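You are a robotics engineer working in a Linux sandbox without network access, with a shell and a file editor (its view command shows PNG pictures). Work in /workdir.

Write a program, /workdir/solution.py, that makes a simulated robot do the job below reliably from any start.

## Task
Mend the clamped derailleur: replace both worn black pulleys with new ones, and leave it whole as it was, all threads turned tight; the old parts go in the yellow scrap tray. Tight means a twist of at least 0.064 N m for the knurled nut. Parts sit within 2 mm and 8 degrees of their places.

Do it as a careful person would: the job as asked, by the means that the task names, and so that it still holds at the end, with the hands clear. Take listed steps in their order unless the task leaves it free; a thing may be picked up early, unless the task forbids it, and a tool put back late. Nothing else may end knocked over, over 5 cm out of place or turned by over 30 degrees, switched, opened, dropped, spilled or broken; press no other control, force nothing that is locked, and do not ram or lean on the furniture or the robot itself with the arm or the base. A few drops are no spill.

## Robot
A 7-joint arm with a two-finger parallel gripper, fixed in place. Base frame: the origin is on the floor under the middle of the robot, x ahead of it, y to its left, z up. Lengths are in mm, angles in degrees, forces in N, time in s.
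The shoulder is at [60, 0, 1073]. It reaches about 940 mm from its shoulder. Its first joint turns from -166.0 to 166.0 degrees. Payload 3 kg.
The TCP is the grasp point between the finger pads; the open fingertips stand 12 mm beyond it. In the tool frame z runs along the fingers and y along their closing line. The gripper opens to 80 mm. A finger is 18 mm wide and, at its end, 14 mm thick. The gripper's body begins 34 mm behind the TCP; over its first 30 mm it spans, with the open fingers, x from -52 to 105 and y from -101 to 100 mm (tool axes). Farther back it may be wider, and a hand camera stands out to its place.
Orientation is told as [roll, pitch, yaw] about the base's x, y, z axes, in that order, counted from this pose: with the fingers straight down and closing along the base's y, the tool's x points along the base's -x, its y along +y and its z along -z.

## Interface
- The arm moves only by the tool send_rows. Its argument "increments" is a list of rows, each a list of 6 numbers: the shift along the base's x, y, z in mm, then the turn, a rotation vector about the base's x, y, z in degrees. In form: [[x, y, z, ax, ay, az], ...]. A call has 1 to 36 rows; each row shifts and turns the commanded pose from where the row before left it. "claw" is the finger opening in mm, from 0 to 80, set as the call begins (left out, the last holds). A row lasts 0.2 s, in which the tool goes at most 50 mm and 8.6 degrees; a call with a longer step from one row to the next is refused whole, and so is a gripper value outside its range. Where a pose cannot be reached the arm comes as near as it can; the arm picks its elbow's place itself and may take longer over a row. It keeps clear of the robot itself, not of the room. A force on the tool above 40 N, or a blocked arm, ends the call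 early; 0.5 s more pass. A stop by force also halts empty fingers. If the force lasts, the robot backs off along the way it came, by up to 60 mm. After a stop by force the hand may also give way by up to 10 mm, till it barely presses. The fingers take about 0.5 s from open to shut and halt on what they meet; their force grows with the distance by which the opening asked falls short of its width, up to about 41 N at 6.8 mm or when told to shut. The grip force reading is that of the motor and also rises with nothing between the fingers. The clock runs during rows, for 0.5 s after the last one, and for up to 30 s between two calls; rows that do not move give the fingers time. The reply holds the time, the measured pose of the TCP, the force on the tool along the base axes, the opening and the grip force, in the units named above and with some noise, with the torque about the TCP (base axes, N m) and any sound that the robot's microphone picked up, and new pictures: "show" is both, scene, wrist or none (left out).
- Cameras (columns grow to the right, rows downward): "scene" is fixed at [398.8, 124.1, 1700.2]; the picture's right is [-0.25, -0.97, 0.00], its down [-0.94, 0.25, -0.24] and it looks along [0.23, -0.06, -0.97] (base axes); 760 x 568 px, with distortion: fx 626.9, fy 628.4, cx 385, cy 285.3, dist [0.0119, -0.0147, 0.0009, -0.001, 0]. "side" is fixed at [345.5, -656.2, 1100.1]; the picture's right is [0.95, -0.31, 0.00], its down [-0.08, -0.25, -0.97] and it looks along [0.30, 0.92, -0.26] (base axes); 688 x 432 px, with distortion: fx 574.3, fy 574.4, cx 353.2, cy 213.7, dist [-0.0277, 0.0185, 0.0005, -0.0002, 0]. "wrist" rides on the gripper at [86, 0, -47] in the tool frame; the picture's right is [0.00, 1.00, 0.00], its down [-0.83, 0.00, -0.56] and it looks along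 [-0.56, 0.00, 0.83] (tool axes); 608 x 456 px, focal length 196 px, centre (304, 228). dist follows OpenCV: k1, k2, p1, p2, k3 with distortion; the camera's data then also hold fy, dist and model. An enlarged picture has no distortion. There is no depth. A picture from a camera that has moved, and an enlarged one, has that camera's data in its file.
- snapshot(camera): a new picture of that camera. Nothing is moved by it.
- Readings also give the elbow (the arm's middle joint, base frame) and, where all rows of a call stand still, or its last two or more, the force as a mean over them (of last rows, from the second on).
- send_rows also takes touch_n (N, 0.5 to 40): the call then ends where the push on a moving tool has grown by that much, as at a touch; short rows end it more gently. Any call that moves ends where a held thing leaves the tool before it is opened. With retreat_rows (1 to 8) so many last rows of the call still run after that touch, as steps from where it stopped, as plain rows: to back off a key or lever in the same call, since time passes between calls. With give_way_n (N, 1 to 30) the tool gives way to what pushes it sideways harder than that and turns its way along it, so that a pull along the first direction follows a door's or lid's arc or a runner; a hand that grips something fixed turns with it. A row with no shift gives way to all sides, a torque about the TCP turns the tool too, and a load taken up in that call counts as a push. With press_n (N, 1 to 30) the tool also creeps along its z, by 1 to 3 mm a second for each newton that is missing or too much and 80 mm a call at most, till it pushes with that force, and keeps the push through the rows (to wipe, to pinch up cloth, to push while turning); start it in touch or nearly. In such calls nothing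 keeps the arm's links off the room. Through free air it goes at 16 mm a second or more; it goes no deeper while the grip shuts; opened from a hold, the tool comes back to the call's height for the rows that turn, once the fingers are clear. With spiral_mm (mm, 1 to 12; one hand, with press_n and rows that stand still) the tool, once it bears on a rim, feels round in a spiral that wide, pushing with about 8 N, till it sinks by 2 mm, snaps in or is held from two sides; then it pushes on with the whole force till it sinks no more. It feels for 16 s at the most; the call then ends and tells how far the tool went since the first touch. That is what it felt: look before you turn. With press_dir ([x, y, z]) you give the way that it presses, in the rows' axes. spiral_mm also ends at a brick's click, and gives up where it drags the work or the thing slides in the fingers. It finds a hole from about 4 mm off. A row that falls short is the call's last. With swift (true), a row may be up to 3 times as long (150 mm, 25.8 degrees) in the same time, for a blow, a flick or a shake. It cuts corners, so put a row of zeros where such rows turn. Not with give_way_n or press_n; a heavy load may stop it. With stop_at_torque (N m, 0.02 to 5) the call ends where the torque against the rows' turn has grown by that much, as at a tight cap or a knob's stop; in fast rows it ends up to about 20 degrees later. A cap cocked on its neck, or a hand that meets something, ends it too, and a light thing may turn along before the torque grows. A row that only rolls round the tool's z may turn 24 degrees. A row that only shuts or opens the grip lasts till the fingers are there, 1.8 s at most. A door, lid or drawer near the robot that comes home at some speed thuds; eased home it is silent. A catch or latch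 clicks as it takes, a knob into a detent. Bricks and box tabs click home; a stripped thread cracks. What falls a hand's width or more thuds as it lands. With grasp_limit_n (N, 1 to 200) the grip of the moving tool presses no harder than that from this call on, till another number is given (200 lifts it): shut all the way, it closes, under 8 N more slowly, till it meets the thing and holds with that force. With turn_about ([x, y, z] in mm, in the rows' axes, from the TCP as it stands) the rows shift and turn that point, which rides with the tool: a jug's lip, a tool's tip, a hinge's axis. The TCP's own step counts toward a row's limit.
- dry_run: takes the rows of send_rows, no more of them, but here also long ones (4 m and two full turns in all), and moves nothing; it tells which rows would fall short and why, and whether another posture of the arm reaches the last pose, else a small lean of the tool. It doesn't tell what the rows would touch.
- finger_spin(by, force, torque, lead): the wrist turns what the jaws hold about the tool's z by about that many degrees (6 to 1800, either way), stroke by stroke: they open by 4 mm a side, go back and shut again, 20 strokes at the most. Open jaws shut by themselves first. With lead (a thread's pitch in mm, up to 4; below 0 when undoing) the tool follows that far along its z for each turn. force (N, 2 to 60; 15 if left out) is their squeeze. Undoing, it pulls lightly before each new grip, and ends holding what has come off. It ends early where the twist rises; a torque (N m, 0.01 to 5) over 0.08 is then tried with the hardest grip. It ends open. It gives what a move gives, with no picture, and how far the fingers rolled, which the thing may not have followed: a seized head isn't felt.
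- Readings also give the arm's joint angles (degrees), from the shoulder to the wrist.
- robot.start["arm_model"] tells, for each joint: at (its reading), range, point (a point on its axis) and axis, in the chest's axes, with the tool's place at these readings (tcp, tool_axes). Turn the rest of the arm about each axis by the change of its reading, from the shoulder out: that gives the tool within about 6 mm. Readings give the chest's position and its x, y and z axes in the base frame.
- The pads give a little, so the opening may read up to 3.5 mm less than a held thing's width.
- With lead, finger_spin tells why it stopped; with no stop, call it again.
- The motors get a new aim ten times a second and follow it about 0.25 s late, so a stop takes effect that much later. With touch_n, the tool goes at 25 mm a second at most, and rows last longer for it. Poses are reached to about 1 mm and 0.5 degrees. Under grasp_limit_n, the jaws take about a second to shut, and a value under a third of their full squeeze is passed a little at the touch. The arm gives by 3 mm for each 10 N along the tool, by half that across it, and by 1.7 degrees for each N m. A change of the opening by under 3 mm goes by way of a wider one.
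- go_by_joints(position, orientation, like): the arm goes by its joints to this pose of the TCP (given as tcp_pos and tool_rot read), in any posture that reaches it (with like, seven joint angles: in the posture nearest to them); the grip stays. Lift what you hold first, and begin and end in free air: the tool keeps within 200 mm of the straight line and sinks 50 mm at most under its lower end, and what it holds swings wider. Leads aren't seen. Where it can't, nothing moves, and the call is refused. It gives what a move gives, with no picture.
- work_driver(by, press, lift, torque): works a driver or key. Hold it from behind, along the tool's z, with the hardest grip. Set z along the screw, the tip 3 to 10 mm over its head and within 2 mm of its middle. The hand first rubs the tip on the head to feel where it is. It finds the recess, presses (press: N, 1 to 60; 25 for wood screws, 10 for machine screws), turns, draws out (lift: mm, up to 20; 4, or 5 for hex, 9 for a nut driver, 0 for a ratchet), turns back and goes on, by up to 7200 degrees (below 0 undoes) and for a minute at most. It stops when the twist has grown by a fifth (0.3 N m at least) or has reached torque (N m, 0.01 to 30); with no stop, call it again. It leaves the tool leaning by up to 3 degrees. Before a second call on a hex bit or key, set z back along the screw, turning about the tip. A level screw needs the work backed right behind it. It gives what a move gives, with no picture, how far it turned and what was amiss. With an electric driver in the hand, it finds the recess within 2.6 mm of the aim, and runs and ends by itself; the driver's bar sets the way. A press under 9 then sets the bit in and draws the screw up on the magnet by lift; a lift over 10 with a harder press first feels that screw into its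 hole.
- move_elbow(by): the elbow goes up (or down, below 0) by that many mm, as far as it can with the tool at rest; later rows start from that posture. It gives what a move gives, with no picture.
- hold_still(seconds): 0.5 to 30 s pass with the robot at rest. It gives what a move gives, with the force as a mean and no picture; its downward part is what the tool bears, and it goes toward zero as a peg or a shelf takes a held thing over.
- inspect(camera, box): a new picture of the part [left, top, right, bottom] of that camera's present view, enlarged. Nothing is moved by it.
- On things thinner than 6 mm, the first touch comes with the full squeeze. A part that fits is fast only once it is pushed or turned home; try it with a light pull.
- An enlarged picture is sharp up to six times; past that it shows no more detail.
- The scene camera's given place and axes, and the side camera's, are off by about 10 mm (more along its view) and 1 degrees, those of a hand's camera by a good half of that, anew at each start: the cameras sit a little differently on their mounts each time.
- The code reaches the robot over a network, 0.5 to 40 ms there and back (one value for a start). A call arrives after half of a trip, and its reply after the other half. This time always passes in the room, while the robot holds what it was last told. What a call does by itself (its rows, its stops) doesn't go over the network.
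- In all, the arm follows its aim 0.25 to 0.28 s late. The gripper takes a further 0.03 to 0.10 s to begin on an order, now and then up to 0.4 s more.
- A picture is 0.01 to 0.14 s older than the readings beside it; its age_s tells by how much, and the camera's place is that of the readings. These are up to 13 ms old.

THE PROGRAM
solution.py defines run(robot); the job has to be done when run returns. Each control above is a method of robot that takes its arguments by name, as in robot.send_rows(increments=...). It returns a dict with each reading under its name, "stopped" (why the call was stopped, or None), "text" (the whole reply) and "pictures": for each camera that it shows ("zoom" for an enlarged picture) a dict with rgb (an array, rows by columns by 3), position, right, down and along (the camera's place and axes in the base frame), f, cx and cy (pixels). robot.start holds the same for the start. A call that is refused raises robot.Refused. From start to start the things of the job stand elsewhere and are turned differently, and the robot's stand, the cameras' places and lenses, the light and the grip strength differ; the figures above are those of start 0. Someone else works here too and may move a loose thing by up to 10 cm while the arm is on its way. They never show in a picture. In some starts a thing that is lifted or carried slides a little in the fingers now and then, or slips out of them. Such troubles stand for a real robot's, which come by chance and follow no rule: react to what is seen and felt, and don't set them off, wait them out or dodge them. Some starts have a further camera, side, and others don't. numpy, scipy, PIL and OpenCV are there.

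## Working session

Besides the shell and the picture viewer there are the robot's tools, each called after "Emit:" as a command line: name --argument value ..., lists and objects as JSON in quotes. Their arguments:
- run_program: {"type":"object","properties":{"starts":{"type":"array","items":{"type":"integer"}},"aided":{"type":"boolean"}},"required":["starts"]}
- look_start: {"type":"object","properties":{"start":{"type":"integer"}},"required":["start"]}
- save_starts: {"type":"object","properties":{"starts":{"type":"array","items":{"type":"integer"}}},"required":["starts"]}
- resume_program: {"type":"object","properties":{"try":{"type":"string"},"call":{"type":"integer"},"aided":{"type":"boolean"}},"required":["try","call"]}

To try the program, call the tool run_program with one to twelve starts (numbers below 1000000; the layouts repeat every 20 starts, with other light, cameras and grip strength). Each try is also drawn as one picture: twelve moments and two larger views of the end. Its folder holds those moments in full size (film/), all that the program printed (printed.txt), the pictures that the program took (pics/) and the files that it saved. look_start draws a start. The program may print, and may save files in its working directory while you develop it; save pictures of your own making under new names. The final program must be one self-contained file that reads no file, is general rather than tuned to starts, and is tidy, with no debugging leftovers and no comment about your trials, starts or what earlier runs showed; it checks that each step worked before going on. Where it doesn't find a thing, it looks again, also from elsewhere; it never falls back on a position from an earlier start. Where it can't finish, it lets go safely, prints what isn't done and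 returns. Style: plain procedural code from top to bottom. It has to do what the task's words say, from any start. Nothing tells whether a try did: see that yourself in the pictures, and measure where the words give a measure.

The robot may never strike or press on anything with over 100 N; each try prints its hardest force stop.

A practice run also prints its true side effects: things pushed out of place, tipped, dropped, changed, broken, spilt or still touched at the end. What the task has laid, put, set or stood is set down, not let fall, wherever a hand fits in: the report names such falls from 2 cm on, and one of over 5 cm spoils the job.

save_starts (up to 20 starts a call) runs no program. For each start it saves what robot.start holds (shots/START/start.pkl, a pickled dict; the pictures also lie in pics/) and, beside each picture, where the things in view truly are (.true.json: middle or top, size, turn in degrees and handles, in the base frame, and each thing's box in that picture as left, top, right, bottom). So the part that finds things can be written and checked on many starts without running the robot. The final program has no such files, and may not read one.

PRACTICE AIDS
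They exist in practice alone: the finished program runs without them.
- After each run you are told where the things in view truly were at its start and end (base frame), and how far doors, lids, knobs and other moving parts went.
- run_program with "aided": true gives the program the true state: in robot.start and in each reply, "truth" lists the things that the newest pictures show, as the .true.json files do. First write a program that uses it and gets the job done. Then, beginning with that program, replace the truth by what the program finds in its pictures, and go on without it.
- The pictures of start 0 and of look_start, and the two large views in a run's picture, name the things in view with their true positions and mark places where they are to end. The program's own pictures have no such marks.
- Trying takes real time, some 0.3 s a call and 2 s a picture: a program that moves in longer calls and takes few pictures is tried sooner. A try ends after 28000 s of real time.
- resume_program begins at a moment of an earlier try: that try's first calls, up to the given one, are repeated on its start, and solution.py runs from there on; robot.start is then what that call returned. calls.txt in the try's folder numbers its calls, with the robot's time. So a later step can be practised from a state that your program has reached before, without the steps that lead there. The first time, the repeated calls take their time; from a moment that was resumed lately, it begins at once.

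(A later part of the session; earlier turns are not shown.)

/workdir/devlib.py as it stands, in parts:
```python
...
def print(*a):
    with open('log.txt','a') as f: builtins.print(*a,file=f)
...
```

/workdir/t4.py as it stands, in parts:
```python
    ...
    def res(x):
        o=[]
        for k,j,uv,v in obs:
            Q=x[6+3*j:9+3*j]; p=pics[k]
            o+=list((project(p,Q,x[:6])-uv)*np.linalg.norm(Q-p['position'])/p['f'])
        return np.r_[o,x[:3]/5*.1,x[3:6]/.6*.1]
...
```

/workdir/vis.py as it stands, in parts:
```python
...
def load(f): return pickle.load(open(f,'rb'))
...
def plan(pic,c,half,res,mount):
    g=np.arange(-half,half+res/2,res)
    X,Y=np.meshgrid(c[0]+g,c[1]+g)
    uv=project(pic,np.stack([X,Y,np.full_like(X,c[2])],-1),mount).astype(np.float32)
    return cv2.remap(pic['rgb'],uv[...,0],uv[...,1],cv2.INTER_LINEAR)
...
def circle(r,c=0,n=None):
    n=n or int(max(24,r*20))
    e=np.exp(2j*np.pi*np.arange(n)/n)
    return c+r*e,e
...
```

View /workdir/pics/m2.png

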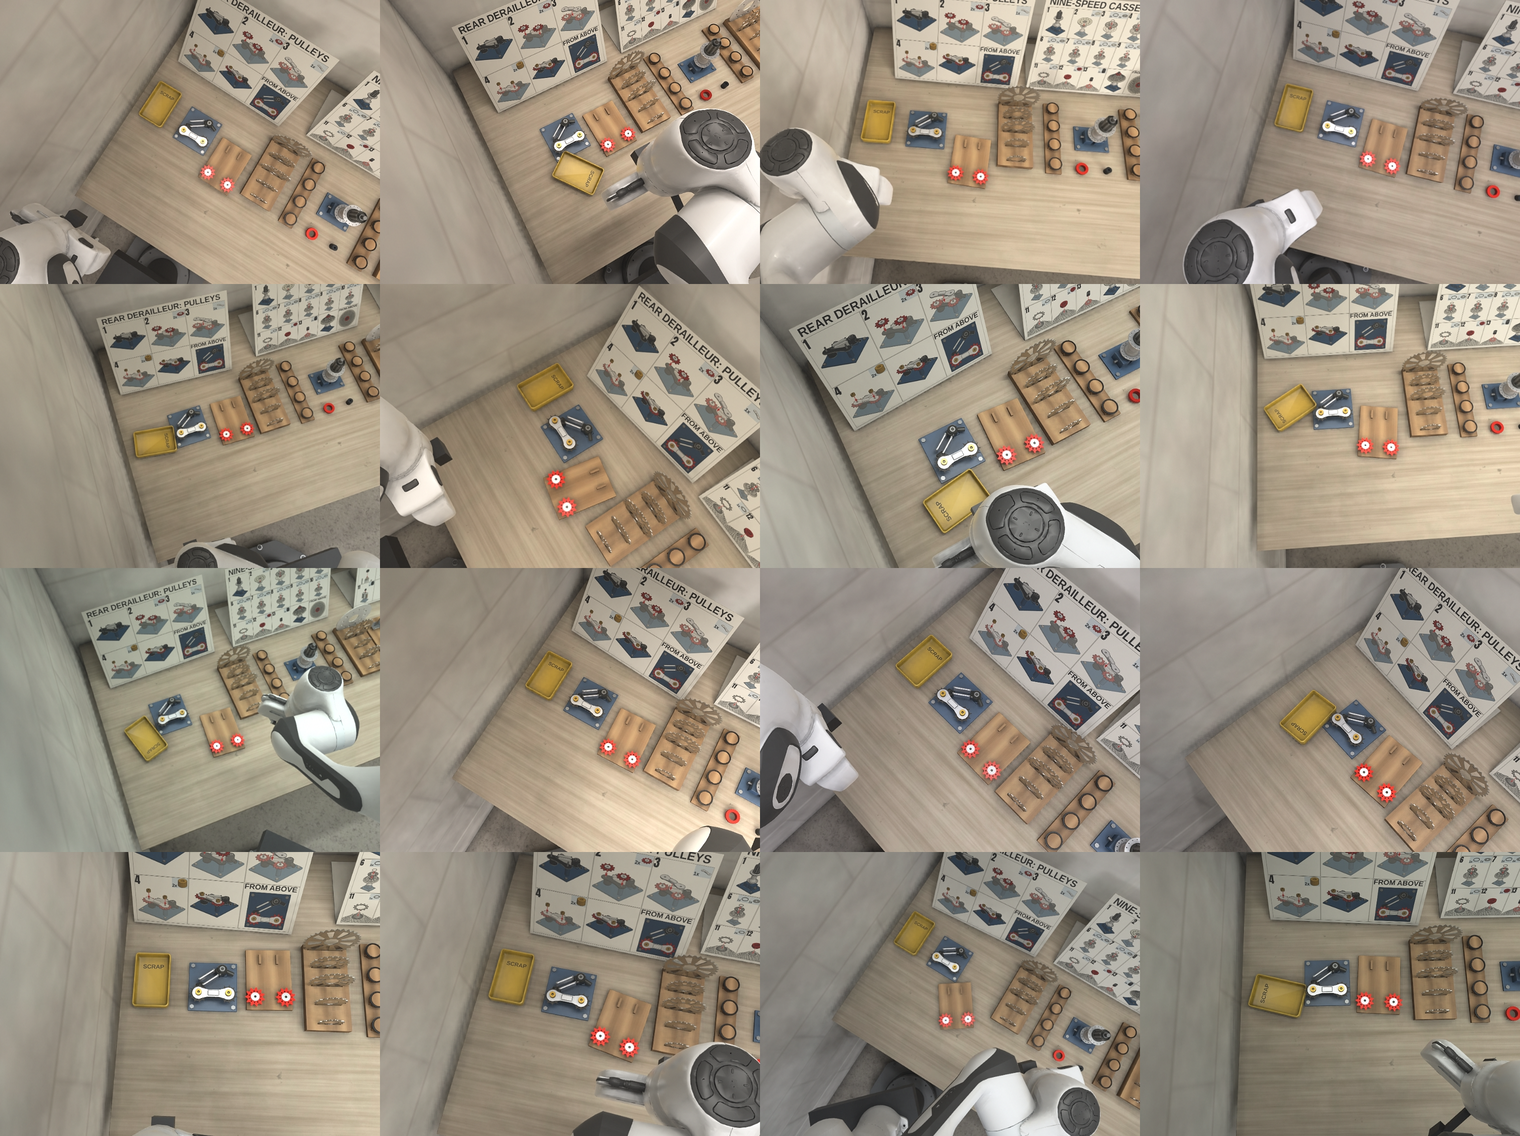

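```bash
cd /workdir && cat > t6.py <<'EOF'
from vis import *
from PIL import Image
d='runs/006_start0'; m=load(d+'/mount.pkl')
def ov(name,c,half,res):
    p=load(f'{d}/{name}.pkl')['pic']; im=plan(p,np.array(c,float),half,res,m).copy()
    k=im.shape[0]//2
    for g in np.arange(-half//5*5,half,5):
        x=int(round(k+g/res)); 
        im[:8,x]=(0,255,0); im[x,:8]=(0,255,0)
    return im
ims=[ov('red0',[536,-18,763.5],28,.075),ov('black0',[668,131,788.5],28,.075)]
d='runs/007_start1'; m=load(d+'/mount.pkl'); t=load(d+'/tray0.pkl')['truth']; T=[x for x in t if x['name']=='yellow scrap tray' and 'centre' in x][0]; print(T)
d='runs/006_start0'; m=load(d+'/mount.pkl')
t=load(d+'/plate_parked.pkl')['truth']; Q=[x for x in t if x['name']=='cage plate'][0]; print(Q)
a=ov('plate_parked',[*Q['centre'][:2],742],56,.15)
d='runs/007_start1'; m=load(d+'/mount.pkl')
b=ov('tray0',[*T['centre'][:2],766],84,.225)
n=min(x.shape[0] for x in ims+[a,b])
Image.fromarray(np.vstack([np.hstack([x[:n,:n] for x in ims]),np.hstack([a[:n,:n],b[:n,:n]])])).save('pics/m3.png')
EOF
python3 t6.py
```

```text
{'name': 'yellow scrap tray', 'centre': [658.0, 350.0, 753.0], 'size': [90.0, 140.0, 26.0], 'yaw': -90.0, 'tilt': 0, 'foot_top_z': [740.0, 766.0]}
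{'name': 'cage plate', 'centre': [438.0, 101.0, 744.0], 'size': [102.0, 30.0, 8.0], 'yaw': -90.0, 'tilt': 0, 'foot_top_z': [740.0, 748.0]}
```

View /workdir/pics/m3.png

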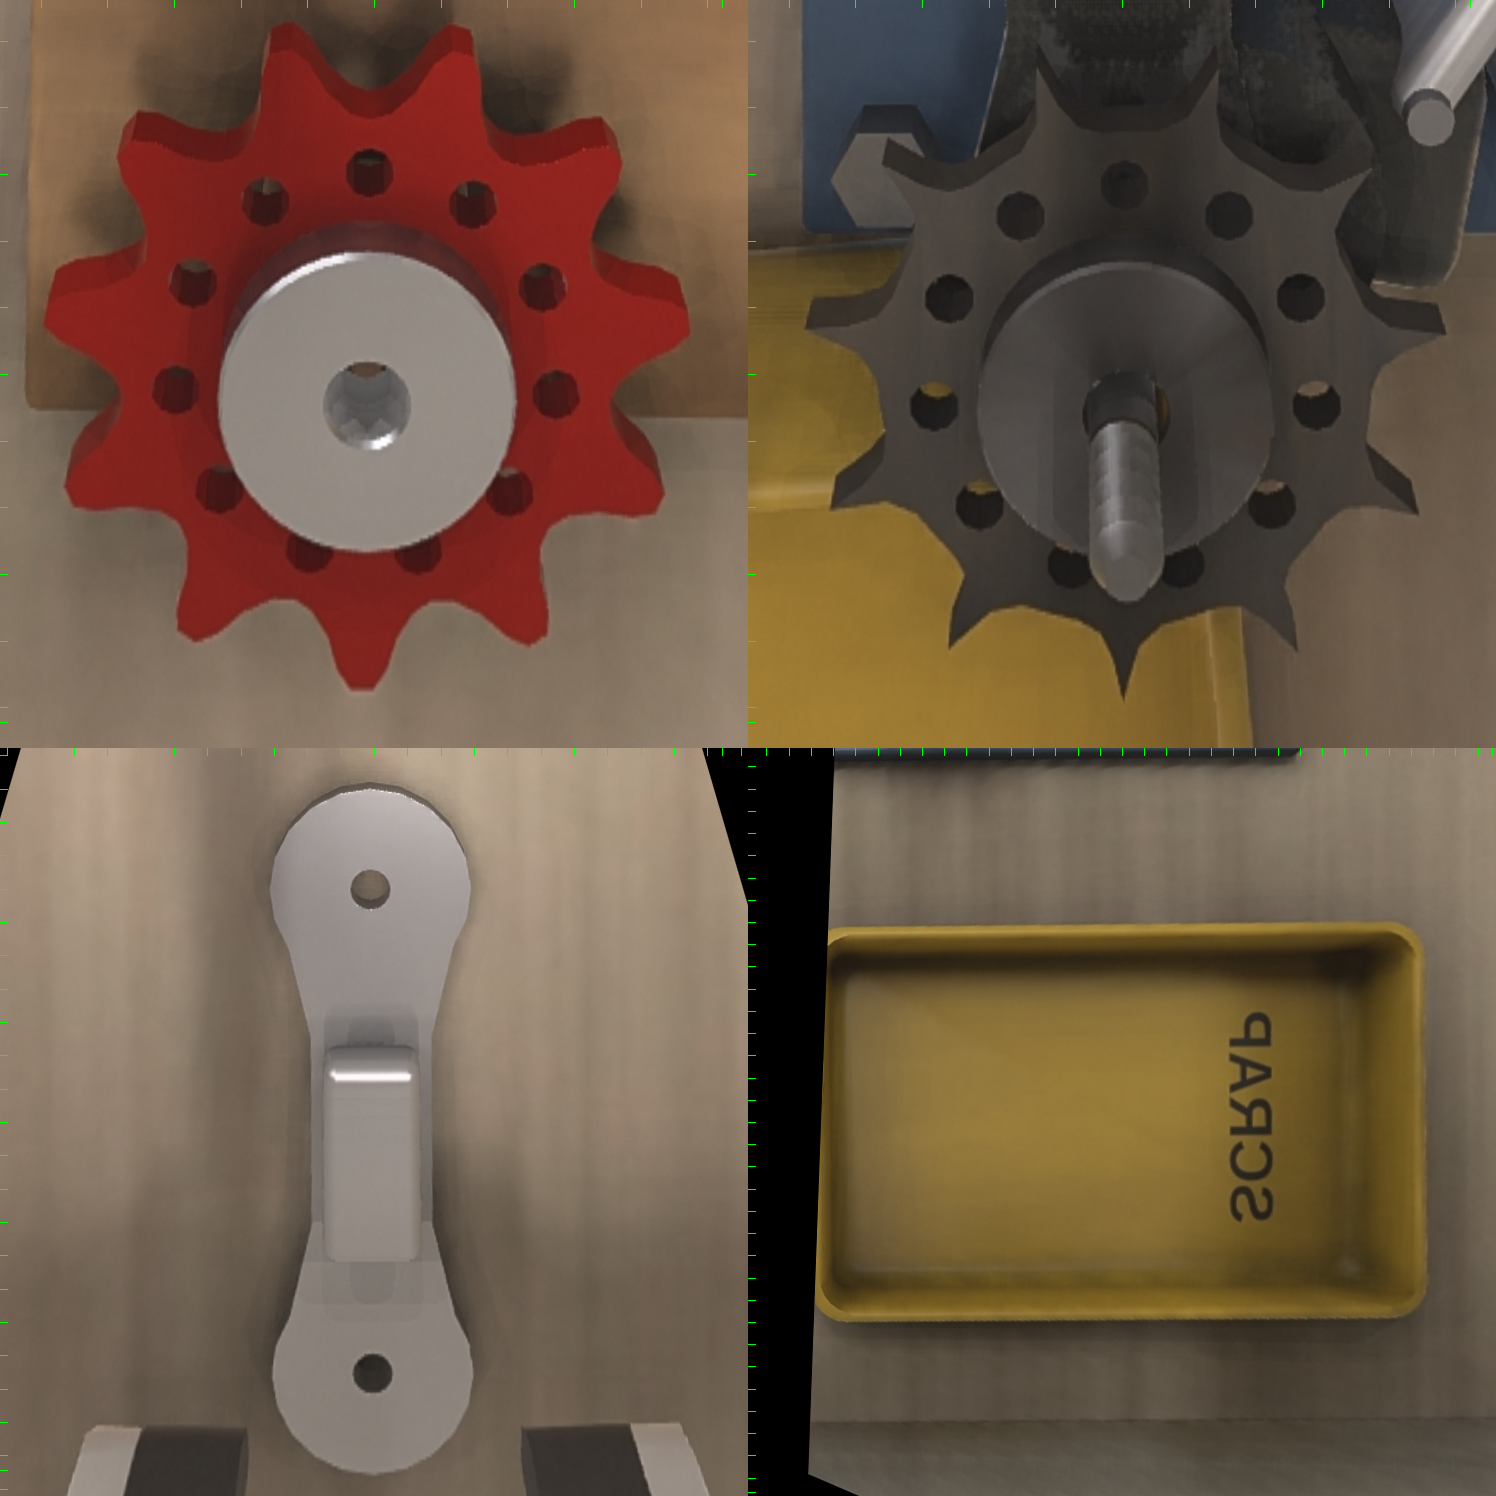

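```bash
mkdir -p /workdir/src && cd /workdir && cat > src/a_head.py <<'EOF'
"""Replace both worn pulleys of the clamped derailleur.

Lengths are in mm and angles in degrees. A pose is a pair (position, 3x3 axes) in the base frame.
The hand's own axes equal the base's while it points down with no turn. A part's origin is the
middle of the face that it rests on.
"""
import cv2
import numpy as np
from scipy.optimize import least_squares
from scipy.spatial.transform import Rotation

UP = np.array([0.0, 0.0, 1.0])
STILL = [0.0] * 6

# The derailleur: half the distance between its studs, and heights over the bench.
STUD = 36.0
PULLEY_SEAT = 43.0
PLATE_SEAT = 51.0
NUT_SEAT = 53.0
STUD_TOP = 61.0
NUT_HEIGHT = 10.0
PITCH = 0.8
TIGHT = 0.064

TRAVEL = 100.0          # height of the TCP over the bench on its way
USUAL_BENCH = 740.0     # a first guess of the bench's height, for aiming the cameras

now = {}                # what is known at present: the last reply, the calibration, the places of things


class Failed(Exception):
    """The job cannot go on."""


class Dropped(Exception):
    """The held part has left the fingers."""


EOF
cat > src/b_shapes.py <<'EOF'
# ---------------------------------------------------------------- shapes of the parts

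def turn(yaw, pitch=0.0, roll=0.0):
    return Rotation.from_euler('xyz', [roll, pitch, yaw], degrees=True).as_matrix()


def heading(axes):
    return np.degrees(np.arctan2(axes[1, 0], axes[0, 0]))


def slant(axes):
    return np.degrees(np.arccos(np.clip(axes[2, 2], -1, 1)))


def apart(a, b):
    return np.hypot(a[0] - b[0], a[1] - b[1])


def ring(radius, centre=0.0, corners=48):
    return centre + radius * np.exp(2j * np.pi * np.arange(corners) / corners)


def edge(corners, z, count, lower=False):
    """Rows of point, tangent and face normal along a level outline, given anticlockwise as complex numbers."""
    loop = np.append(corners, corners[0])
    run = np.append(0, np.cumsum(np.abs(np.diff(loop))))
    at = (np.arange(count) + 0.5) * run[-1] / count
    point = np.interp(at, run, loop)
    way = np.diff(loop)[np.searchsorted(run, at) - 1]
    way /= np.abs(way)
    zero = np.zeros(count)
    face = [way.imag, -way.real, zero] if lower else [zero, zero, zero + 1]
    return np.column_stack([point.real, point.imag, zero + z, way.real, way.imag, zero] + face)


def mirrored(quarter):
    half = np.append(quarter, -np.conj(quarter[::-1]))
    return np.append(half, -half)


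def pulley_edges(flank):
    """flank: radius and angle of the corners of half a tooth, from its tip to the bottom of the gap."""
    half = np.array([radius * np.exp(1j * np.radians(angle)) for radius, angle in flank])
    teeth = np.outer(ring(1, corners=11), np.append(np.conj(half[::-1]), half)).ravel()
    holes = [edge(ring(1.75, -centre), 5.5, 8) for centre in ring(14.3, corners=11)]
    return np.vstack(holes + [edge(teeth, 5.5, 176), edge(teeth, 2.5, 110, lower=True),
                              edge(ring(11.0), 8, 60), edge(ring(3.15), 8, 20)])


def plate_edges():
    end = STUD + 15 * np.exp(1j * np.radians(np.linspace(0, 124, 10)))
    outline = mirrored(np.append(end, 14 + 9j))
    return np.vstack([edge(outline, 2, 170), edge(outline, 0, 90, lower=True),
                      edge(ring(2.85, STUD), 2, 30), edge(ring(2.85, -STUD), 2, 30)])


def nut_edges():
    return np.vstack([edge(ring(7.35), NUT_HEIGHT, 70), edge(ring(2.87), NUT_HEIGHT, 50),
                      edge(ring(7.35), 0, 50, lower=True)])


def lying_nut_edges():
    rims = np.vstack([edge(ring(7.35), z, 60, lower=True) for z in (-5, 5)])
    ribs = [[7.4 * p.real, 7.4 * p.imag, z, 0, 0, 1, p.real, p.imag, 0]
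            for p in ring(1, corners=24) for z in (-3.5, -1.2, 1.2, 3.5)]
    rows = np.vstack([rims, ribs]).reshape(-1, 3, 3) @ turn(0, 90).T
    rows[:, 0, 2] += 7.4
    return rows.reshape(-1, 9)


def tray_edges():
    outline = mirrored(62 + 37j + 8 * np.exp(1j * np.radians(np.linspace(0, 90, 5))))
    return np.vstack([edge(outline, 26, 240)])


def spots(points, z):
    return np.column_stack([np.real(points), np.imag(points), np.full(len(points), z)])


# edges: what a camera sees of the part; period: the turn after which it looks the same;
# patch and colour: points on it, and the range of log(red / green) and log(green / blue) there
# against those of the bench; size: its radius; grip: the height of the TCP over its origin;
# width: what the jaws read on it; opening: what they open to around it.
NUT = dict(name='knurled nut', edges=nut_edges(), period=0, size=7.5, grip=13.6, width=14.0, opening=28,
           patch=spots(ring(5.2, corners=12), NUT_HEIGHT), colour=((0.05, 0.5), (0.45, 3.0)))
LYING_NUT = dict(NUT, edges=lying_nut_edges(), period=180, grip=13.6, patch=spots(ring(2.5, corners=12), 14.0))
PLATE = dict(name='cage plate', edges=plate_edges(), period=180, size=51, grip=14.8, width=12.8, opening=28,
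             patch=spots(np.append(ring(11, STUD, 8), ring(11, -STUD, 8)), 2), colour=((-0.25, 0.05), (-0.4, 0.0)))
OLD = dict(name='worn black pulley', period=360 / 11, size=24.5, grip=12.7, width=47.7, opening=60,
           edges=pulley_edges([(24.4, 0.1), (20.6, 3.0), (18.9, 6.3), (18.2, 16.3)]),
           patch=spots(ring(17, corners=11), 5.5), colour=((-0.3, 0.15), (-0.45, 0.3)))
NEW = dict(OLD, name='new red pulley', colour=((0.6, 3.0), (-0.8, 0.6)),
           edges=pulley_edges([(24.4, 2.1), (22.5, 4.8), (19.9, 8.4), (18.8, 12.0), (18.4, 16.3)]))
TRAY = dict(name='yellow scrap tray', edges=tray_edges(), period=180, size=80,
            patch=spots(mirrored(np.array([55 + 10j, 50 + 28j, 20 + 30j, 5 + 30j])), 4),
            colour=((-0.15, 0.25), (0.35, 3.0)))


EOF
cat > src/c_vision.py <<'EOF'
# ---------------------------------------------------------------- pictures

def make_view(picture, mount=np.zeros(6)):
    """A picture with its camera's pose, corrected by mount: a shift and a turn in the camera's axes."""
    left, _, right = np.linalg.svd(np.column_stack([picture['right'], picture['down'], picture['along']]))
    axes = left @ right
    return dict(picture, raw=picture, fields={}, at=picture['position'] + axes @ mount[:3],
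                axes=axes @ Rotation.from_rotvec(mount[3:6], degrees=True).as_matrix())


def project(view, points):
    seen = (np.asarray(points, float) - view['at']) @ view['axes']
    depth = np.maximum(seen[..., 2], 1e-3)
    x, y = seen[..., 0] / depth, seen[..., 1] / depth
    if view.get('dist') is not None:
        k1, k2, p1, p2, k3 = view['dist']
        r2 = np.minimum(x * x + y * y, 1.5)
        bend = 1 + k1 * r2 + k2 * r2 ** 2 + k3 * r2 ** 3
        x, y = x * bend + 2 * p1 * x * y + p2 * (r2 + 2 * x * x), y * bend + 2 * p2 * x * y + p1 * (r2 + 2 * y * y)
    return np.stack([view['cx'] + view['f'] * x - 0.5, view['cy'] + view.get('fy', view['f']) * y - 0.5], -1)


def sample(view, points):
    """The colours at a grid of points; black outside the picture."""
    pixels = np.clip(project(view, points), -1e4, 1e4).astype(np.float32)
    return cv2.remap(view['rgb'], pixels, None, cv2.INTER_LINEAR)


def level_grid(centre, cells, step):
    along = np.arange(-cells, cells + 1) * step
    x, y = np.meshgrid(along, along)
    return np.stack([x, y, 0 * x], -1) + centre


def chroma(rgb):
    """log(red / green) and log(green / blue), which do not change with the brightness."""
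    return -np.diff(np.log(rgb.astype(np.float32) + 6), axis=-1)


def edge_field(rgb, blur):
    """The direction of the edge at each pixel as a vector of twice its angle, of length near 1 where it is clear."""
    smooth = cv2.GaussianBlur(np.log(rgb.astype(np.float32) + 20), (0, 0), blur)
    dx = cv2.Sobel(smooth, cv2.CV_32F, 1, 0, scale=blur / 8)
    dy = cv2.Sobel(smooth, cv2.CV_32F, 0, 1, scale=blur / 8)
    xx, yy, xy = (dx * dx).sum(-1), (dy * dy).sum(-1), (dx * dy).sum(-1)
    strength = np.sqrt(xx + yy)
    return np.dstack([yy - xx, -2 * xy]) / (strength * (strength + 0.05) + 1e-9)[..., None]


def facing(edges, pose, view):
    """The edges of a part at this pose that face the camera."""
    eye = (view['at'] - pose[0]) @ pose[1]
    return edges[((eye - edges[:, :3]) * edges[:, 6:]).sum(1) > 0]


def has_colour(part, pose, view):
    colour = np.median(chroma(sample(view, [part['patch'] @ pose[1].T + pose[0]]))[0], 0) - now['bench colour']
    return all(low < value < high for value, (low, high) in zip(colour, part['colour']))


def agreement(view, edges, positions, axes, blur):
    """For each of many poses, how well the picture's edges run along those of the part (1 at the best)."""
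    pixels = round(max(1.0, blur * view['f'] / np.linalg.norm(positions[0] - view['at'])) * 2) / 2
    if pixels not in view['fields']:
        view['fields'][pixels] = edge_field(view['rgb'], pixels)
    axes = (view['axes'].T @ axes).astype(np.float32)
    edges = edges.astype(np.float32)
    seen = axes @ edges[:, :3].T + ((positions - view['at']) @ view['axes']).astype(np.float32)[..., None]
    way = axes @ edges[:, 3:6].T
    x, y = seen[:, 0] / seen[:, 2], seen[:, 1] / seen[:, 2]
    dx, dy = way[:, 0] - x * way[:, 2], way[:, 1] - y * way[:, 2]
    field = cv2.remap(view['fields'][pixels], np.float32(view['cx'] - 0.5 + view['f'] * x),
                      np.float32(view['cy'] - 0.5 + view['f'] * y), cv2.INTER_LINEAR)
    return ((field[..., 0] * (dx * dx - dy * dy) + field[..., 1] * 2 * dx * dy) / (dx * dx + dy * dy + 1e-9)).mean(1)


def fit(part, views, pose, spread, frame=None):
    """Refine a pose on the edges in the views; gives the pose and its score.

    spread tells how far it may be off: three shifts and three turns, in the axes of frame or else its own.
    """
    frame = pose[1] if frame is None else frame
    spread = np.asarray(spread, float) + 1e-3
    middle = part['edges'][:, :3].mean(0)
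    pivot = pose[0] + pose[1] @ middle
    edges = [facing(part['edges'], pose, view) for view in views]
    chance = np.random.default_rng(0)
    mean, cover = np.zeros(6), np.eye(6)
    for blur in np.repeat([0.8, 0.4, 0.2, 0.12], 5):
        draws = np.vstack([mean, chance.multivariate_normal(mean, cover, 300)])
        axes = Rotation.from_rotvec(draws[:, 3:] * spread[3:] @ frame.T, degrees=True).as_matrix() @ pose[1]
        positions = pivot + draws[:, :3] * spread[:3] @ frame.T - axes @ middle
        scores = np.mean([agreement(view, e, positions, axes, blur) for view, e in zip(views, edges)], 0)
        best = draws[np.argsort(0.002 * (draws ** 2).sum(1) - scores)[:30]]
        cover = 0.25 * cover + (best - mean).T @ (best - mean) / len(best)
        mean = best.mean(0)
    return (positions[0], axes[0]), scores[0]


def scan(part, view, near, reach, yaws=None, keep=4):
    """The best places for a level part within reach of near, at near's height, as (score, pose)."""
    step = max(0.25, reach / 200, part['size'] / 70, 0.8 * np.linalg.norm(near - view['at']) / view['f'])
    if yaws is None:
        yaws = np.arange(0, part['period'] or 1, np.degrees(3 * step / part['size']))
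    top = near + UP * np.median(part['edges'][:, 2])
    inner, outer = int((part['size'] + 12) / step), int(reach / step) + 1
    field = edge_field(sample(view, level_grid(top, inner + outer, step)), 1.3)
    maps = []
    for yaw in yaws:
        edges = facing(part['edges'], (near, turn(yaw)), view)
        rays = edges[:, :3] @ turn(yaw).T + near - view['at']
        flat = view['at'] + rays * (top[2] - view['at'][2]) / rays[:, 2:] - top
        way = edges[:, 3:6] @ turn(yaw).T
        way = way - rays * way[:, 2:] / rays[:, 2:]
        angle = 2 * np.arctan2(way[:, 1], way[:, 0])
        cell = np.clip(np.rint(flat / step).astype(int) + inner, 0, 2 * inner)
        stamp = np.zeros((2 * inner + 1, 2 * inner + 1, 2), np.float32)
        np.add.at(stamp, (cell[:, 1], cell[:, 0]), np.column_stack([np.cos(angle), np.sin(angle)]) / len(edges))
        maps.append(cv2.matchTemplate(field, stamp, cv2.TM_CCORR))
    score, which = np.max(maps, 0), np.argmax(maps, 0)
    places = level_grid(near, outer, step)
    found = []
    for _ in range(keep):
        cell = np.unravel_index(np.argmax(score), score.shape)
        found.append((score[cell], (places[cell], turn(yaws[which[cell]]))))
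        score[np.linalg.norm(places - places[cell], axis=-1) < 0.4 * part['size']] = -1
    return found


EOF
cat > dev.py <<'EOF'
import pickle,glob,time,json,sys
from PIL import Image
src=''.join(open(f).read() for f in sorted(glob.glob('/workdir/src/[a-y]_*.py')))
exec(compile(src,'src','exec'))
def load(f): return pickle.load(open(f,'rb'))
def overlay(view,part,pose,col=(0,255,0),im=None):
    im=view['rgb'].copy() if im is None else im
    e=facing(part['edges'],pose,view)
    for u,v in project(view,e[:,:3]@pose[1].T+pose[0]):
        cv2.circle(im,(int(round(u*4)),int(round(v*4))),4,col,-1,cv2.LINE_AA,2)
    return im
def sheet(ims,cols,name,scale=1):
    ims=[cv2.resize(i,(int(608*scale),int(456*scale)),interpolation=cv2.INTER_AREA) for i in ims]
    while len(ims)%cols: ims.append(0*ims[0])
    Image.fromarray(np.vstack([np.hstack(ims[i:i+cols]) for i in range(0,len(ims),cols)])).save(name)
def eul(R): return Rotation.from_matrix(R).as_euler('xyz',degrees=True).round(1)
np.set_printoptions(suppress=True,linewidth=200)
EOF
cat > t7.py <<'EOF'
from dev import *
now['bench colour']=np.zeros(2)
ims=[]
for d in ['runs/006_start0','runs/006_start13']:
  m=load(d+'/mount.pkl')
  for name,part,h in [('red0',NEW,4),('red0_grip',NEW,4),('red0_held',NEW,4),('red0_over',NEW,4),('red0_on',NEW,4),('black0',OLD,4),('black0_held',OLD,4),('black1_above',OLD,4),('plate_on',PLATE,4),('plate_held',PLATE,4),('plate_above',PLATE,4),('nutA',NUT,5),('nutA_down',NUT,5),('nutA_above',NUT,5),('nutB',NUT,5),('cal1',NUT,5)]:
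    try: D=load(f'{d}/{name}.pkl')
    except Exception: continue
    v=make_view(D['pic'],m); tcp=np.array(D['r']['tcp_pos'])
    T=min([t for t in D['truth'] if t['name']==part['name']],key=lambda t:np.linalg.norm(np.array(t['centre'])-tcp),default=None)
    if T is None: continue
    near=np.array(T['centre'])-[0,0,h]
    t0=time.time(); c=scan(part,v,near,12); t1=time.time()
    pose,s=fit(part,[v],c[0][1],[1.5,1.5,1.5,3,3,3]); t2=time.time()
    col=np.median(chroma(sample(v,[part['patch']@pose[1].T+pose[0]]))[0],0)
    print(d[-2:],name.ljust(13),'scan',np.round([x[0] for x in c[:2]],2),'fit %.2f'%s,(pose[0]-near).round(2),eul(pose[1]),T['yaw'],T['tilt'],'col',col.round(2),'t %.2f %.2f'%(t1-t0,t2-t1))
    if d.endswith('t0'): ims.append(overlay(v,part,pose))
sheet([ims[i] for i in (0,3,5,9,11,13)],3,'pics/m4.png',.85)
EOF
python3 t7.py
```

```text
t0 red0          scan [0.66 0.09] fit 0.65 [-0.55 -0.37 -0.22] [ 0.4  0.1 25.5] -89.0 0 col [1.23 0.13] t 0.21 0.31
t0 red0_grip     scan [0.61 0.09] fit 0.62 [ 0.53 -0.02 -0.15] [ 0.1 -0.3 25.6] -89.0 0 col [1.08 0.12] t 0.21 0.33
t0 red0_held     scan [0.59 0.09] fit 0.61 [ 0.39  0.46 -0.5 ] [-0.2 -0.7 25.6] -89.0 1 col [1.1  0.11] t 0.21 0.35
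t0 red0_over     scan [0.58 0.07] fit 0.61 [-0.04  0.27 -0.53] [-0.1 -0.6 25.8] -89.0 1 col [1.14 0.11] t 0.22 0.34
t0 red0_on       scan [0.65 0.09] fit 0.66 [-0.22 -0.42 -0.6 ] [ 0.4  0.3 25.8] -89.0 0 col [1.27 0.13] t 0.22 0.34
t0 black0        scan [0.56 0.08] fit 0.56 [0.27 0.21 0.2 ] [ 0.  -0.  24.8] -90.0 0 col [0.09 0.09] t 0.18 0.33
t0 black0_held   scan [0.5  0.09] fit 0.54 [-0.24  0.78 -0.19] [ 0.5  1.3 24.8] -90.0 1 col [0.08 0.08] t 0.19 0.32
t0 black1_above  scan [0.61 0.09] fit 0.64 [ 0.5  -0.3   0.27] [-1.7  1.3 31.2] -51.0 2 col [0.1  0.11] t 0.24 0.38
t0 plate_on      scan [ 0.74 -1.  ] fit 0.75 [ 0.01  0.8  -0.36] [-0.2  0.2 89.8] -90.0 0 col [0.06 0.04] t 0.70 0.32
t0 plate_held    scan [ 0.58 -1.  ] fit 0.46 [-0.3   0.74 -0.29] [-0.3  0.5 90.3] -90.0 1 col [0.06 0.02] t 0.63 0.31
t0 plate_above   scan [ 0.71 -1.  ] fit 0.77 [-0.32  0.67 -0.09] [-0.1 -0.2 89.7] -90.0 0 col [0.06 0.03] t 0.67 0.32
t0 nutA          scan [0.52 0.23] fit 0.46 [ 0.01  0.97 -0.91] [ 1.3  0.7 -2.4] -80.0 0 col [0.28 0.69] t 0.04 0.27
t0 nutA_down     scan [0.66 0.19] fit 0.63 [ 0.29  1.62 -1.11] [ 1.7 -0.3  0.8] -125.0 0 col [0.28 0.72] t 0.04 0.32
t0 nutA_above    scan [0.72 0.26] fit 0.67 [ 0.11  0.47 -0.53] [ 1.6 -0.1  0.4] -125.0 0 col [0.29 0.81] t 0.04 0.26
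t0 nutB          scan [0.57 0.2 ] fit 0.44 [-1.6   2.67 -1.18] [ 1.9  1.  -0.7] -75.0 0 col [0.29 0.69] t 0.04 0.34
t0 cal1          scan [0.7  0.31] fit 0.68 [ 0.01  0.92 -0.36] [ 0.8 -1.2 -2.7] -90.0 0 col [0.29 0.8 ] t 0.04 0.25
13 red0          scan [0.64 0.09] fit 0.63 [-0.74 -0.1  -0.04] [ 0.3 -0.2 25.6] -89.0 0 col [1.3  0.17] t 0.17 0.37
13 red0_grip     scan [0.61 0.09] fit 0.60 [-0.82  0.34  0.17] [ 0.5  0.3 25.6] -89.0 1 col [1.13 0.16] t 0.17 0.33
13 red0_held     scan [0.61 0.09] fit 0.60 [-0.65 -0.11  0.25] [ 0.3  0.4 25.7] -89.0 1 col [1.15 0.15] t 0.18 0.43
13 red0_over     scan [0.58 0.09] fit 0.60 [-0.41  0.42  0.03] [-0.   0.6 25.8] -89.0 1 col [1.16 0.14] t 0.16 0.38
13 red0_on       scan [0.66 0.09] fit 0.66 [-0.77 -0.29  0.28] [ 0.2 -0.1 25.9] -89.0 0 col [1.34 0.18] t 0.16 0.35
13 black0        scan [0.55 0.08] fit 0.53 [-0.51  0.17 -0.21] [ 0.  -0.1 24.9] -90.0 0 col [0.08 0.1 ] t 0.19 0.38
13 black0_held   scan [0.51 0.09] fit 0.51 [-0.07 -0.22 -0.55] [-0.2  0.1 24.9] -90.0 0 col [0.07 0.1 ] t 0.19 0.34
13 black1_above  scan [0.66 0.08] fit 0.63 [-0.37  0.69  0.11] [-0.2 -0.2 12.6] -135.0 0 col [0.09 0.14] t 0.19 0.30
13 plate_on      scan [ 0.57 -1.  ] fit 0.65 [-0.85  0.67 -0.39] [-0.3  0.2 90. ] -90.0 0 col [0.05 0.06] t 0.56 0.29
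13 plate_held    scan [ 0.47 -1.  ] fit 0.41 [-0.16  1.35 -0.1 ] [ 0.3  0.1 90.1] -90.0 0 col [0.05 0.06] t 0.51 0.28
13 plate_above   scan [ 0.65 -1.  ] fit 0.70 [-0.2   0.53 -0.28] [-0.2 -0.1 89.9] -90.0 0 col [0.05 0.06] t 0.51 0.28
13 nutA          scan [0.56 0.18] fit 0.48 [-2.49  2.31 -0.93] [1.7 0.7 2.2] -77.0 0 col [0.29 0.75] t 0.04 0.37
13 nutA_down     scan [0.66 0.21] fit 0.60 [-1.02  2.02 -0.92] [ 1.5 -0.8  2.4] -123.0 0 col [0.29 0.77] t 0.04 0.24
13 nutA_above    scan [0.72 0.24] fit 0.65 [-0.98  0.77 -0.39] [ 1.2 -0.9  1.2] -123.0 0 col [0.29 0.89] t 0.04 0.28
13 nutB          scan [0.57 0.19] fit 0.51 [-2.47  1.8  -1.11] [2.1 0.2 2.5] -77.0 0 col [0.29 0.77] t 0.04 0.35
13 cal1          scan [0.68 0.27] fit 0.64 [-0.01  0.93  0.07] [ 1.1 -1.8  1.7] -90.0 0 col [0.29 0.87] t 0.04 0.23
```

View /workdir/pics/m4.png

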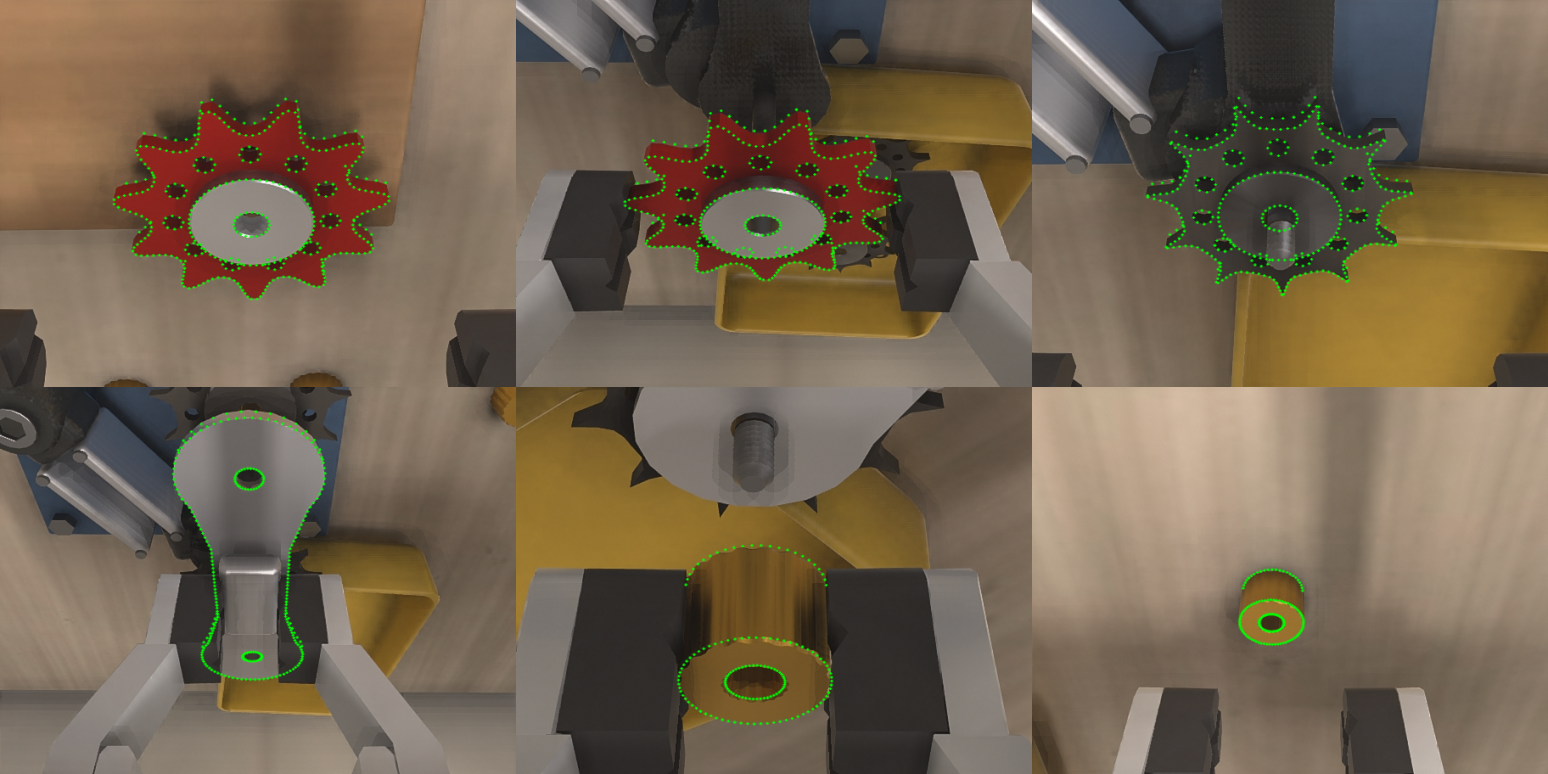

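```bash
cd /workdir && cat > t8.py <<'EOF'
from dev import *
ims=[]
for i in range(20):
    s=load(f'shots/{i}/start.pkl'); v=make_view(s['pictures']['scene'])
    t=json.load(open(glob.glob(f'shots/{i}/pics/*scene.true.json')[0]))['things']
    pl=[x for x in t if x['name']=='cage plate'][0]; C=np.array(pl['centre']); C[2]=800
    R=turn(pl['yaw']+90)
    g=level_grid(np.zeros(3),100,1.)@R.T+C
    im=sample(v,g); ims.append(im)
    big=sample(v,level_grid(C,150,2.)); ok=big.sum(-1)>0
    if i<8: print(i,np.median(chroma(big)[ok],0).round(2))
Image.fromarray(np.vstack([np.hstack(ims[i:i+5]) for i in range(0,20,5)])).resize((1508,1206)).save('pics/m5.png')
EOF
python3 t8.py
```

```text
0 [0.09 0.12]
1 [0.11 0.16]
2 [0.11 0.16]
3 [0.11 0.18]
4 [0.09 0.11]
5 [0.09 0.17]
6 [0.11 0.18]
7 [0.06 0.13]
```

View /workdir/pics/m5.png

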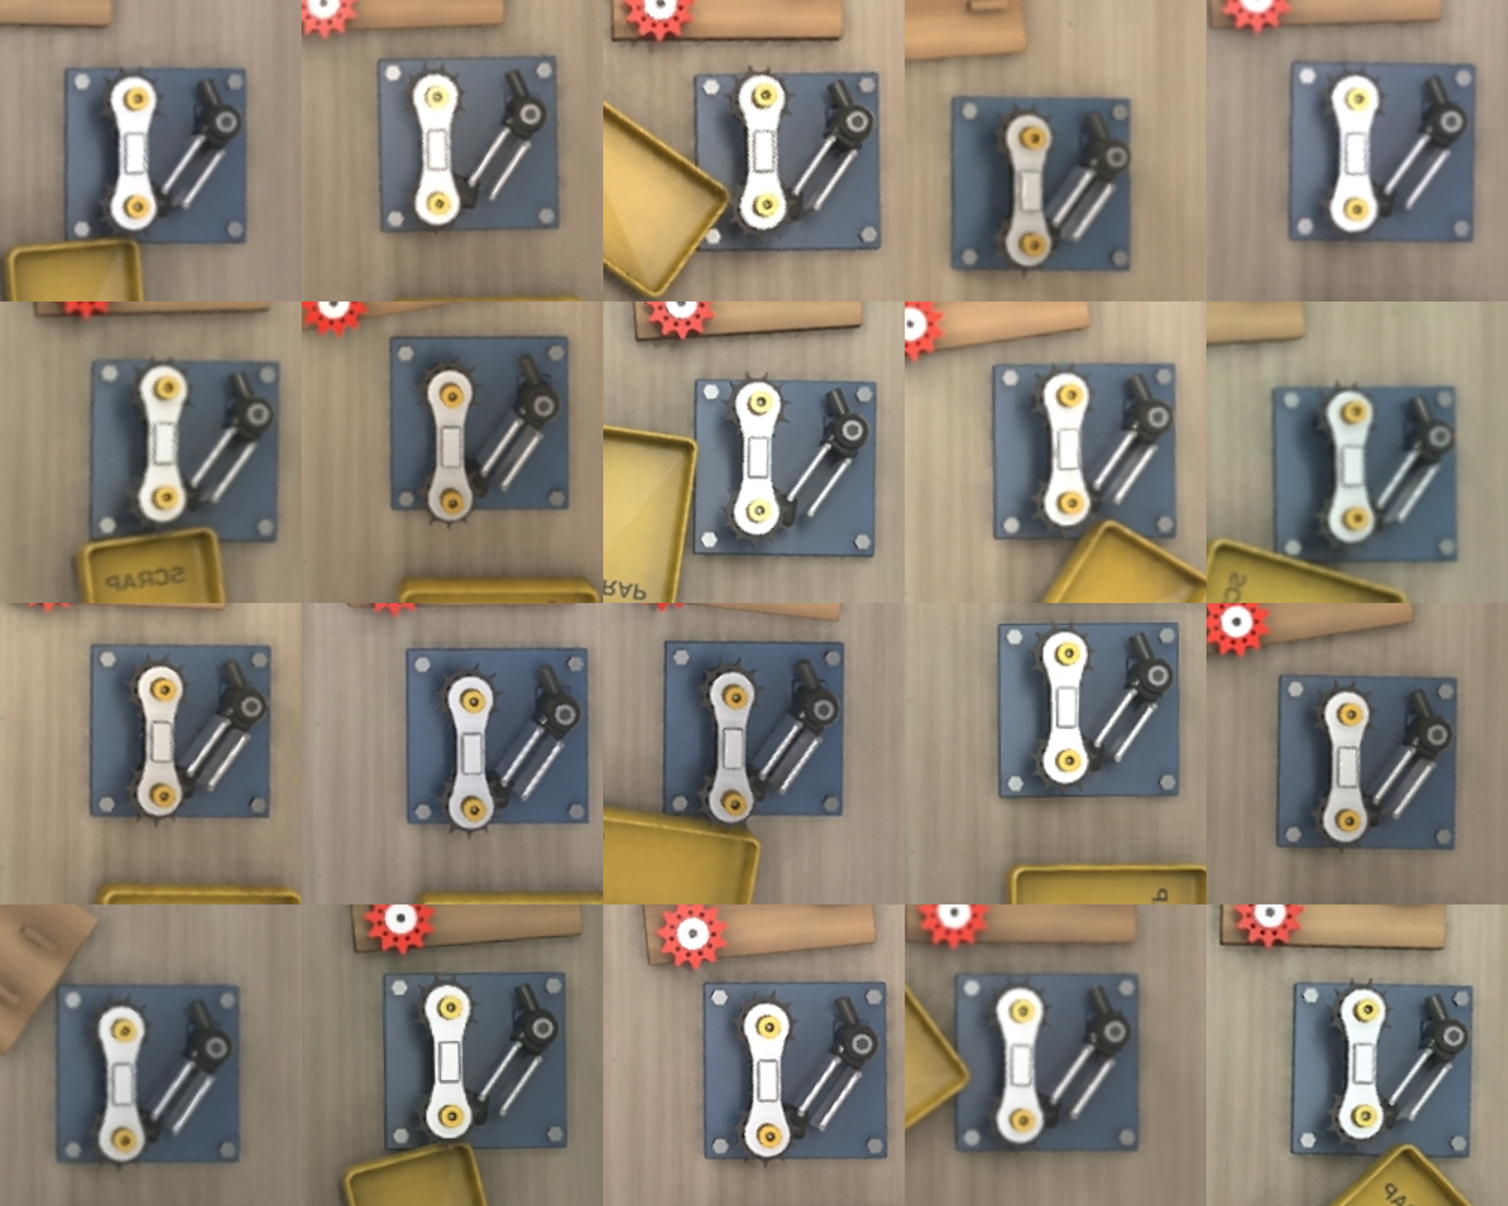

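```bash
cd /workdir && cat >> src/c_vision.py <<'EOF'
def spot_cage(view, near, reach):
    """The derailleur by its colours: two brass spots a cage apart, over a blue base, with nothing red around.

    Gives the point midway between the nuts and the heading in which the base extends, or None.
    """
    grid = level_grid(near, int(reach / 2), 2.0)
    rgb = sample(view, grid)
    seen = rgb.any(-1)
    if not seen.any():
        return None
    colour = (chroma(rgb) - np.median(chroma(rgb)[seen], 0)) * seen[..., None]
    brass = cv2.GaussianBlur(colour[..., 1], (0, 0), 2) - cv2.GaussianBlur(colour[..., 1], (0, 0), 5)
    peaks = (brass == cv2.dilate(brass, np.ones((9, 9)))) & (brass > 0.08)
    places, strengths = grid[peaks], brass[peaks]
    blue, red = grid[colour.sum(-1) < -0.3], grid[colour[..., 0] > 0.4]
    best, found = 0.02, None
    gaps = np.linalg.norm(places[:, None] - places, axis=-1)
    for i, j in zip(*np.nonzero(np.abs(gaps - 2 * STUD) < 9)):
        middle, left = (places[i] + places[j]) / 2, places[i] - places[j]
        axes = turn(np.degrees(np.arctan2(-left[0], left[1])))
        base = (np.abs((blue - middle) @ axes - [25, 0, 0]) < 55).all(1).sum() / 55 ** 2
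        teeth = (np.abs((red - middle) @ axes) < [25, 55, 1]).all(1).sum() / (25 * 55)
        between = chroma(sample(view, [[middle + left * share for share in (-0.2, 0, 0.2)]]))
        score = min(strengths[i], strengths[j]) * (base - 10 * teeth)
        if score > best and np.abs(between).max() < 0.3:
            best, found = score, (middle, heading(axes))
    return found


EOF
cat > t8.py <<'EOF'
from dev import *
import re
src2=re.search(r'def spot_cage.*?return found\n',src,re.S).group(0).replace("        if score > best","        ALL.append((round(float(score),3),middle[:2].round(),round(heading(axes)),round(float(np.abs(between).max()),2)))\n        if score > best")
exec(src2)
for i in range(20):
    s=load(f'shots/{i}/start.pkl'); v=make_view(s['pictures']['scene'])
    t=json.load(open(glob.glob(f'shots/{i}/pics/*scene.true.json')[0]))['things']
    pl=[x for x in t if x['name']=='cage plate'][0]; C=np.array(pl['centre'])
    ALL=[]; t0=time.time(); f=spot_cage(v,np.array([400,0,803.]),900)
    print(i,f and ((f[0]-C)[:2].round(),round(f[1]-pl['yaw']-90)),[(a[0],a[2],a[3]) for a in sorted(ALL,key=lambda a:-a[0]) if np.linalg.norm(a[1]-C[:2])<40][:2],[(a[0],a[3]) for a in sorted(ALL,key=lambda a:-a[0]) if np.linalg.norm(a[1]-C[:2])>40][:2],round(time.time()-t0,1))
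for d in sorted(glob.glob('runs/007*')):
  for nm in ('high1z',):
    D=load(f'{d}/{nm}.pkl'); v=make_view(D['pic']); pl=[x for x in D['truth'] if x['name']=='cage plate'][0]; C=np.array(pl['centre'])
    ALL=[]; f=spot_cage(v,np.array([*C[:2],803.]),150)
    print(d,f and ((f[0]-C)[:2].round(),round(f[1]-pl['yaw']-90)),[(a[0],a[2],a[3]) for a in sorted(ALL,key=lambda a:-a[0])][:3])
EOF
python3 t8.py
```

```text
0 (array([-10.,   1.]), 0) [(0.119, 0, 0.02), (0.086, -180, 0.02)] [(0.017, 0.64), (0.015, 0.91)] 0.5
1 (array([-10.,   0.]), 0) [(0.047, 0, 0.03), (0.017, -180, 0.03)] [(0.017, 0.17), (0.016, 0.17)] 0.4
2 (array([8., 0.]), 0) [(0.077, 0, 0.03), (0.061, 26, 0.06)] [(0.019, 1.05), (0.014, 0.96)] 0.4
3 (array([-16.,  27.]), -180) [(0.134, -180, 0.06), (0.116, 0, 0.06)] [(0.018, 0.21), (0.017, 0.21)] 0.4
4 (array([1., 2.]), 1) [(0.082, -44, 0.02), (0.048, 136, 0.02)] [(0.019, 0.12), (0.016, 0.11)] 0.4
5 (array([10., -6.]), 0) [(0.117, 0, 0.07), (0.095, -180, 0.07)] [(0.035, 0.85), (0.01, 0.99)] 0.3
6 (array([ 0., -3.]), 0) [(0.131, 0, 0.07), (0.091, -180, 0.07)] [(0.009, 0.89), (0.001, 0.89)] 0.3
7 (array([4., 3.]), 0) [(0.054, 0, 0.01), (0.025, 44, 0.1)] [(0.011, 0.08), (0.009, 0.08)] 0.4
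8 (array([ 9., -2.]), -2) [(0.121, -2, 0.03), (0.115, 178, 0.03)] [(0.031, 0.94), (0.023, 0.82)] 0.4
9 (array([-8.,  5.]), -181) [(0.121, -136, 0.05), (0.117, 44, 0.05)] [(0.043, 0.79), (0.027, 0.88)] 0.4
10 (array([ 8., -8.]), 0) [(0.129, 0, 0.06), (0.117, -180, 0.06)] [(0.02, 0.18), (0.019, 0.18)] 0.4
11 (array([14.,  1.]), 0) [(0.155, 0, 0.03), (0.114, -180, 0.03)] [(0.02, 0.11), (0.016, 0.12)] 0.4
12 (array([-13.,  -4.]), 2) [(0.108, 2, 0.01), (0.093, -178, 0.01)] [(0.021, 0.32), (0.02, 0.73)] 0.4
13 (array([  8., -31.]), 0) [(0.173, 0, 0.0), (0.13, -180, 0.0)] [(0.029, 0.16), (0.025, 0.16)] 0.4
14 (array([-6.,  9.]), 0) [(0.143, 0, 0.02), (0.123, -180, 0.02)] [(0.02, 0.17), (0.019, 0.15)] 0.4
15 (array([ 1., 27.]), 0) [(0.108, -45, 0.02), (0.074, 135, 0.02)] [(0.017, 0.14), (0.015, 0.15)] 0.4
16 (array([-4.,  2.]), 0) [(0.172, 45, 0.02), (0.115, -135, 0.02)] [(0.031, 0.43), (0.027, 0.68)] 0.3
17 (array([10., 17.]), 0) [(0.175, 0, 0.02), (0.119, -180, 0.02)] [(0.025, 0.14), (0.021, 0.14)] 0.5
18 (array([-22.,   7.]), 0) [(0.136, 0, 0.01), (0.086, -180, 0.01)] [(0.045, 0.1), (0.041, 0.1)] 0.5
19 (array([0., 8.]), 1) [(0.151, 46, 0.03), (0.128, -134, 0.03)] [(0.04, 0.95), (0.022, 0.73)] 0.4
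runs/007_start1 (array([ 1., -1.]), 2) [(0.155, 2, 0.02), (0.111, -178, 0.02), (0.024, -36, 0.21)]
runs/007_start12 (array([-4., -4.]), 0) [(0.132, 0, 0.01), (0.096, -180, 0.01), (0.032, -76, 0.73)]
runs/007_start13 (array([-5.,  5.]), 2) [(0.151, 2, 0.02), (0.103, -178, 0.02), (0.019, 22, 0.18)]
runs/007_start15 (array([-1., -4.]), 1) [(0.155, -44, 0.05), (0.111, 136, 0.05), (0.023, -66, 0.21)]
runs/007_start18 (array([ 3., -2.]), 2) [(0.138, 2, 0.02), (0.098, -178, 0.02), (0.029, -40, 0.6)]
runs/007_start19 (array([-6.,  2.]), 2) [(0.119, 47, 0.02), (0.081, -133, 0.02), (0.03, -7, 0.74)]
runs/007_start2 (array([-6.,  0.]), 0) [(0.146, 0, 0.09), (0.091, -180, 0.09), (0.081, 24, 0.07)]
runs/007_start4 (array([0., 4.]), 2) [(0.135, -43, 0.02), (0.097, 137, 0.02), (0.021, -22, 0.13)]
runs/007_start5 (array([3., 2.]), 2) [(0.12, 2, 0.13), (0.087, -178, 0.13), (0.055, -92, 0.81)]
runs/007_start6 (array([ 3., -1.]), 2) [(0.157, 2, 0.09), (0.122, -178, 0.09), (0.022, -31, 0.27)]
runs/007_start7 (array([ 2., -1.]), 0) [(0.128, 0, 0.02), (0.092, -180, 0.02), (0.075, 39, 0.1)]
runs/007_start9 (array([-10.,  -3.]), 1) [(0.151, 46, 0.04), (0.104, -134, 0.04), (0.03, -50, 0.15)]
```

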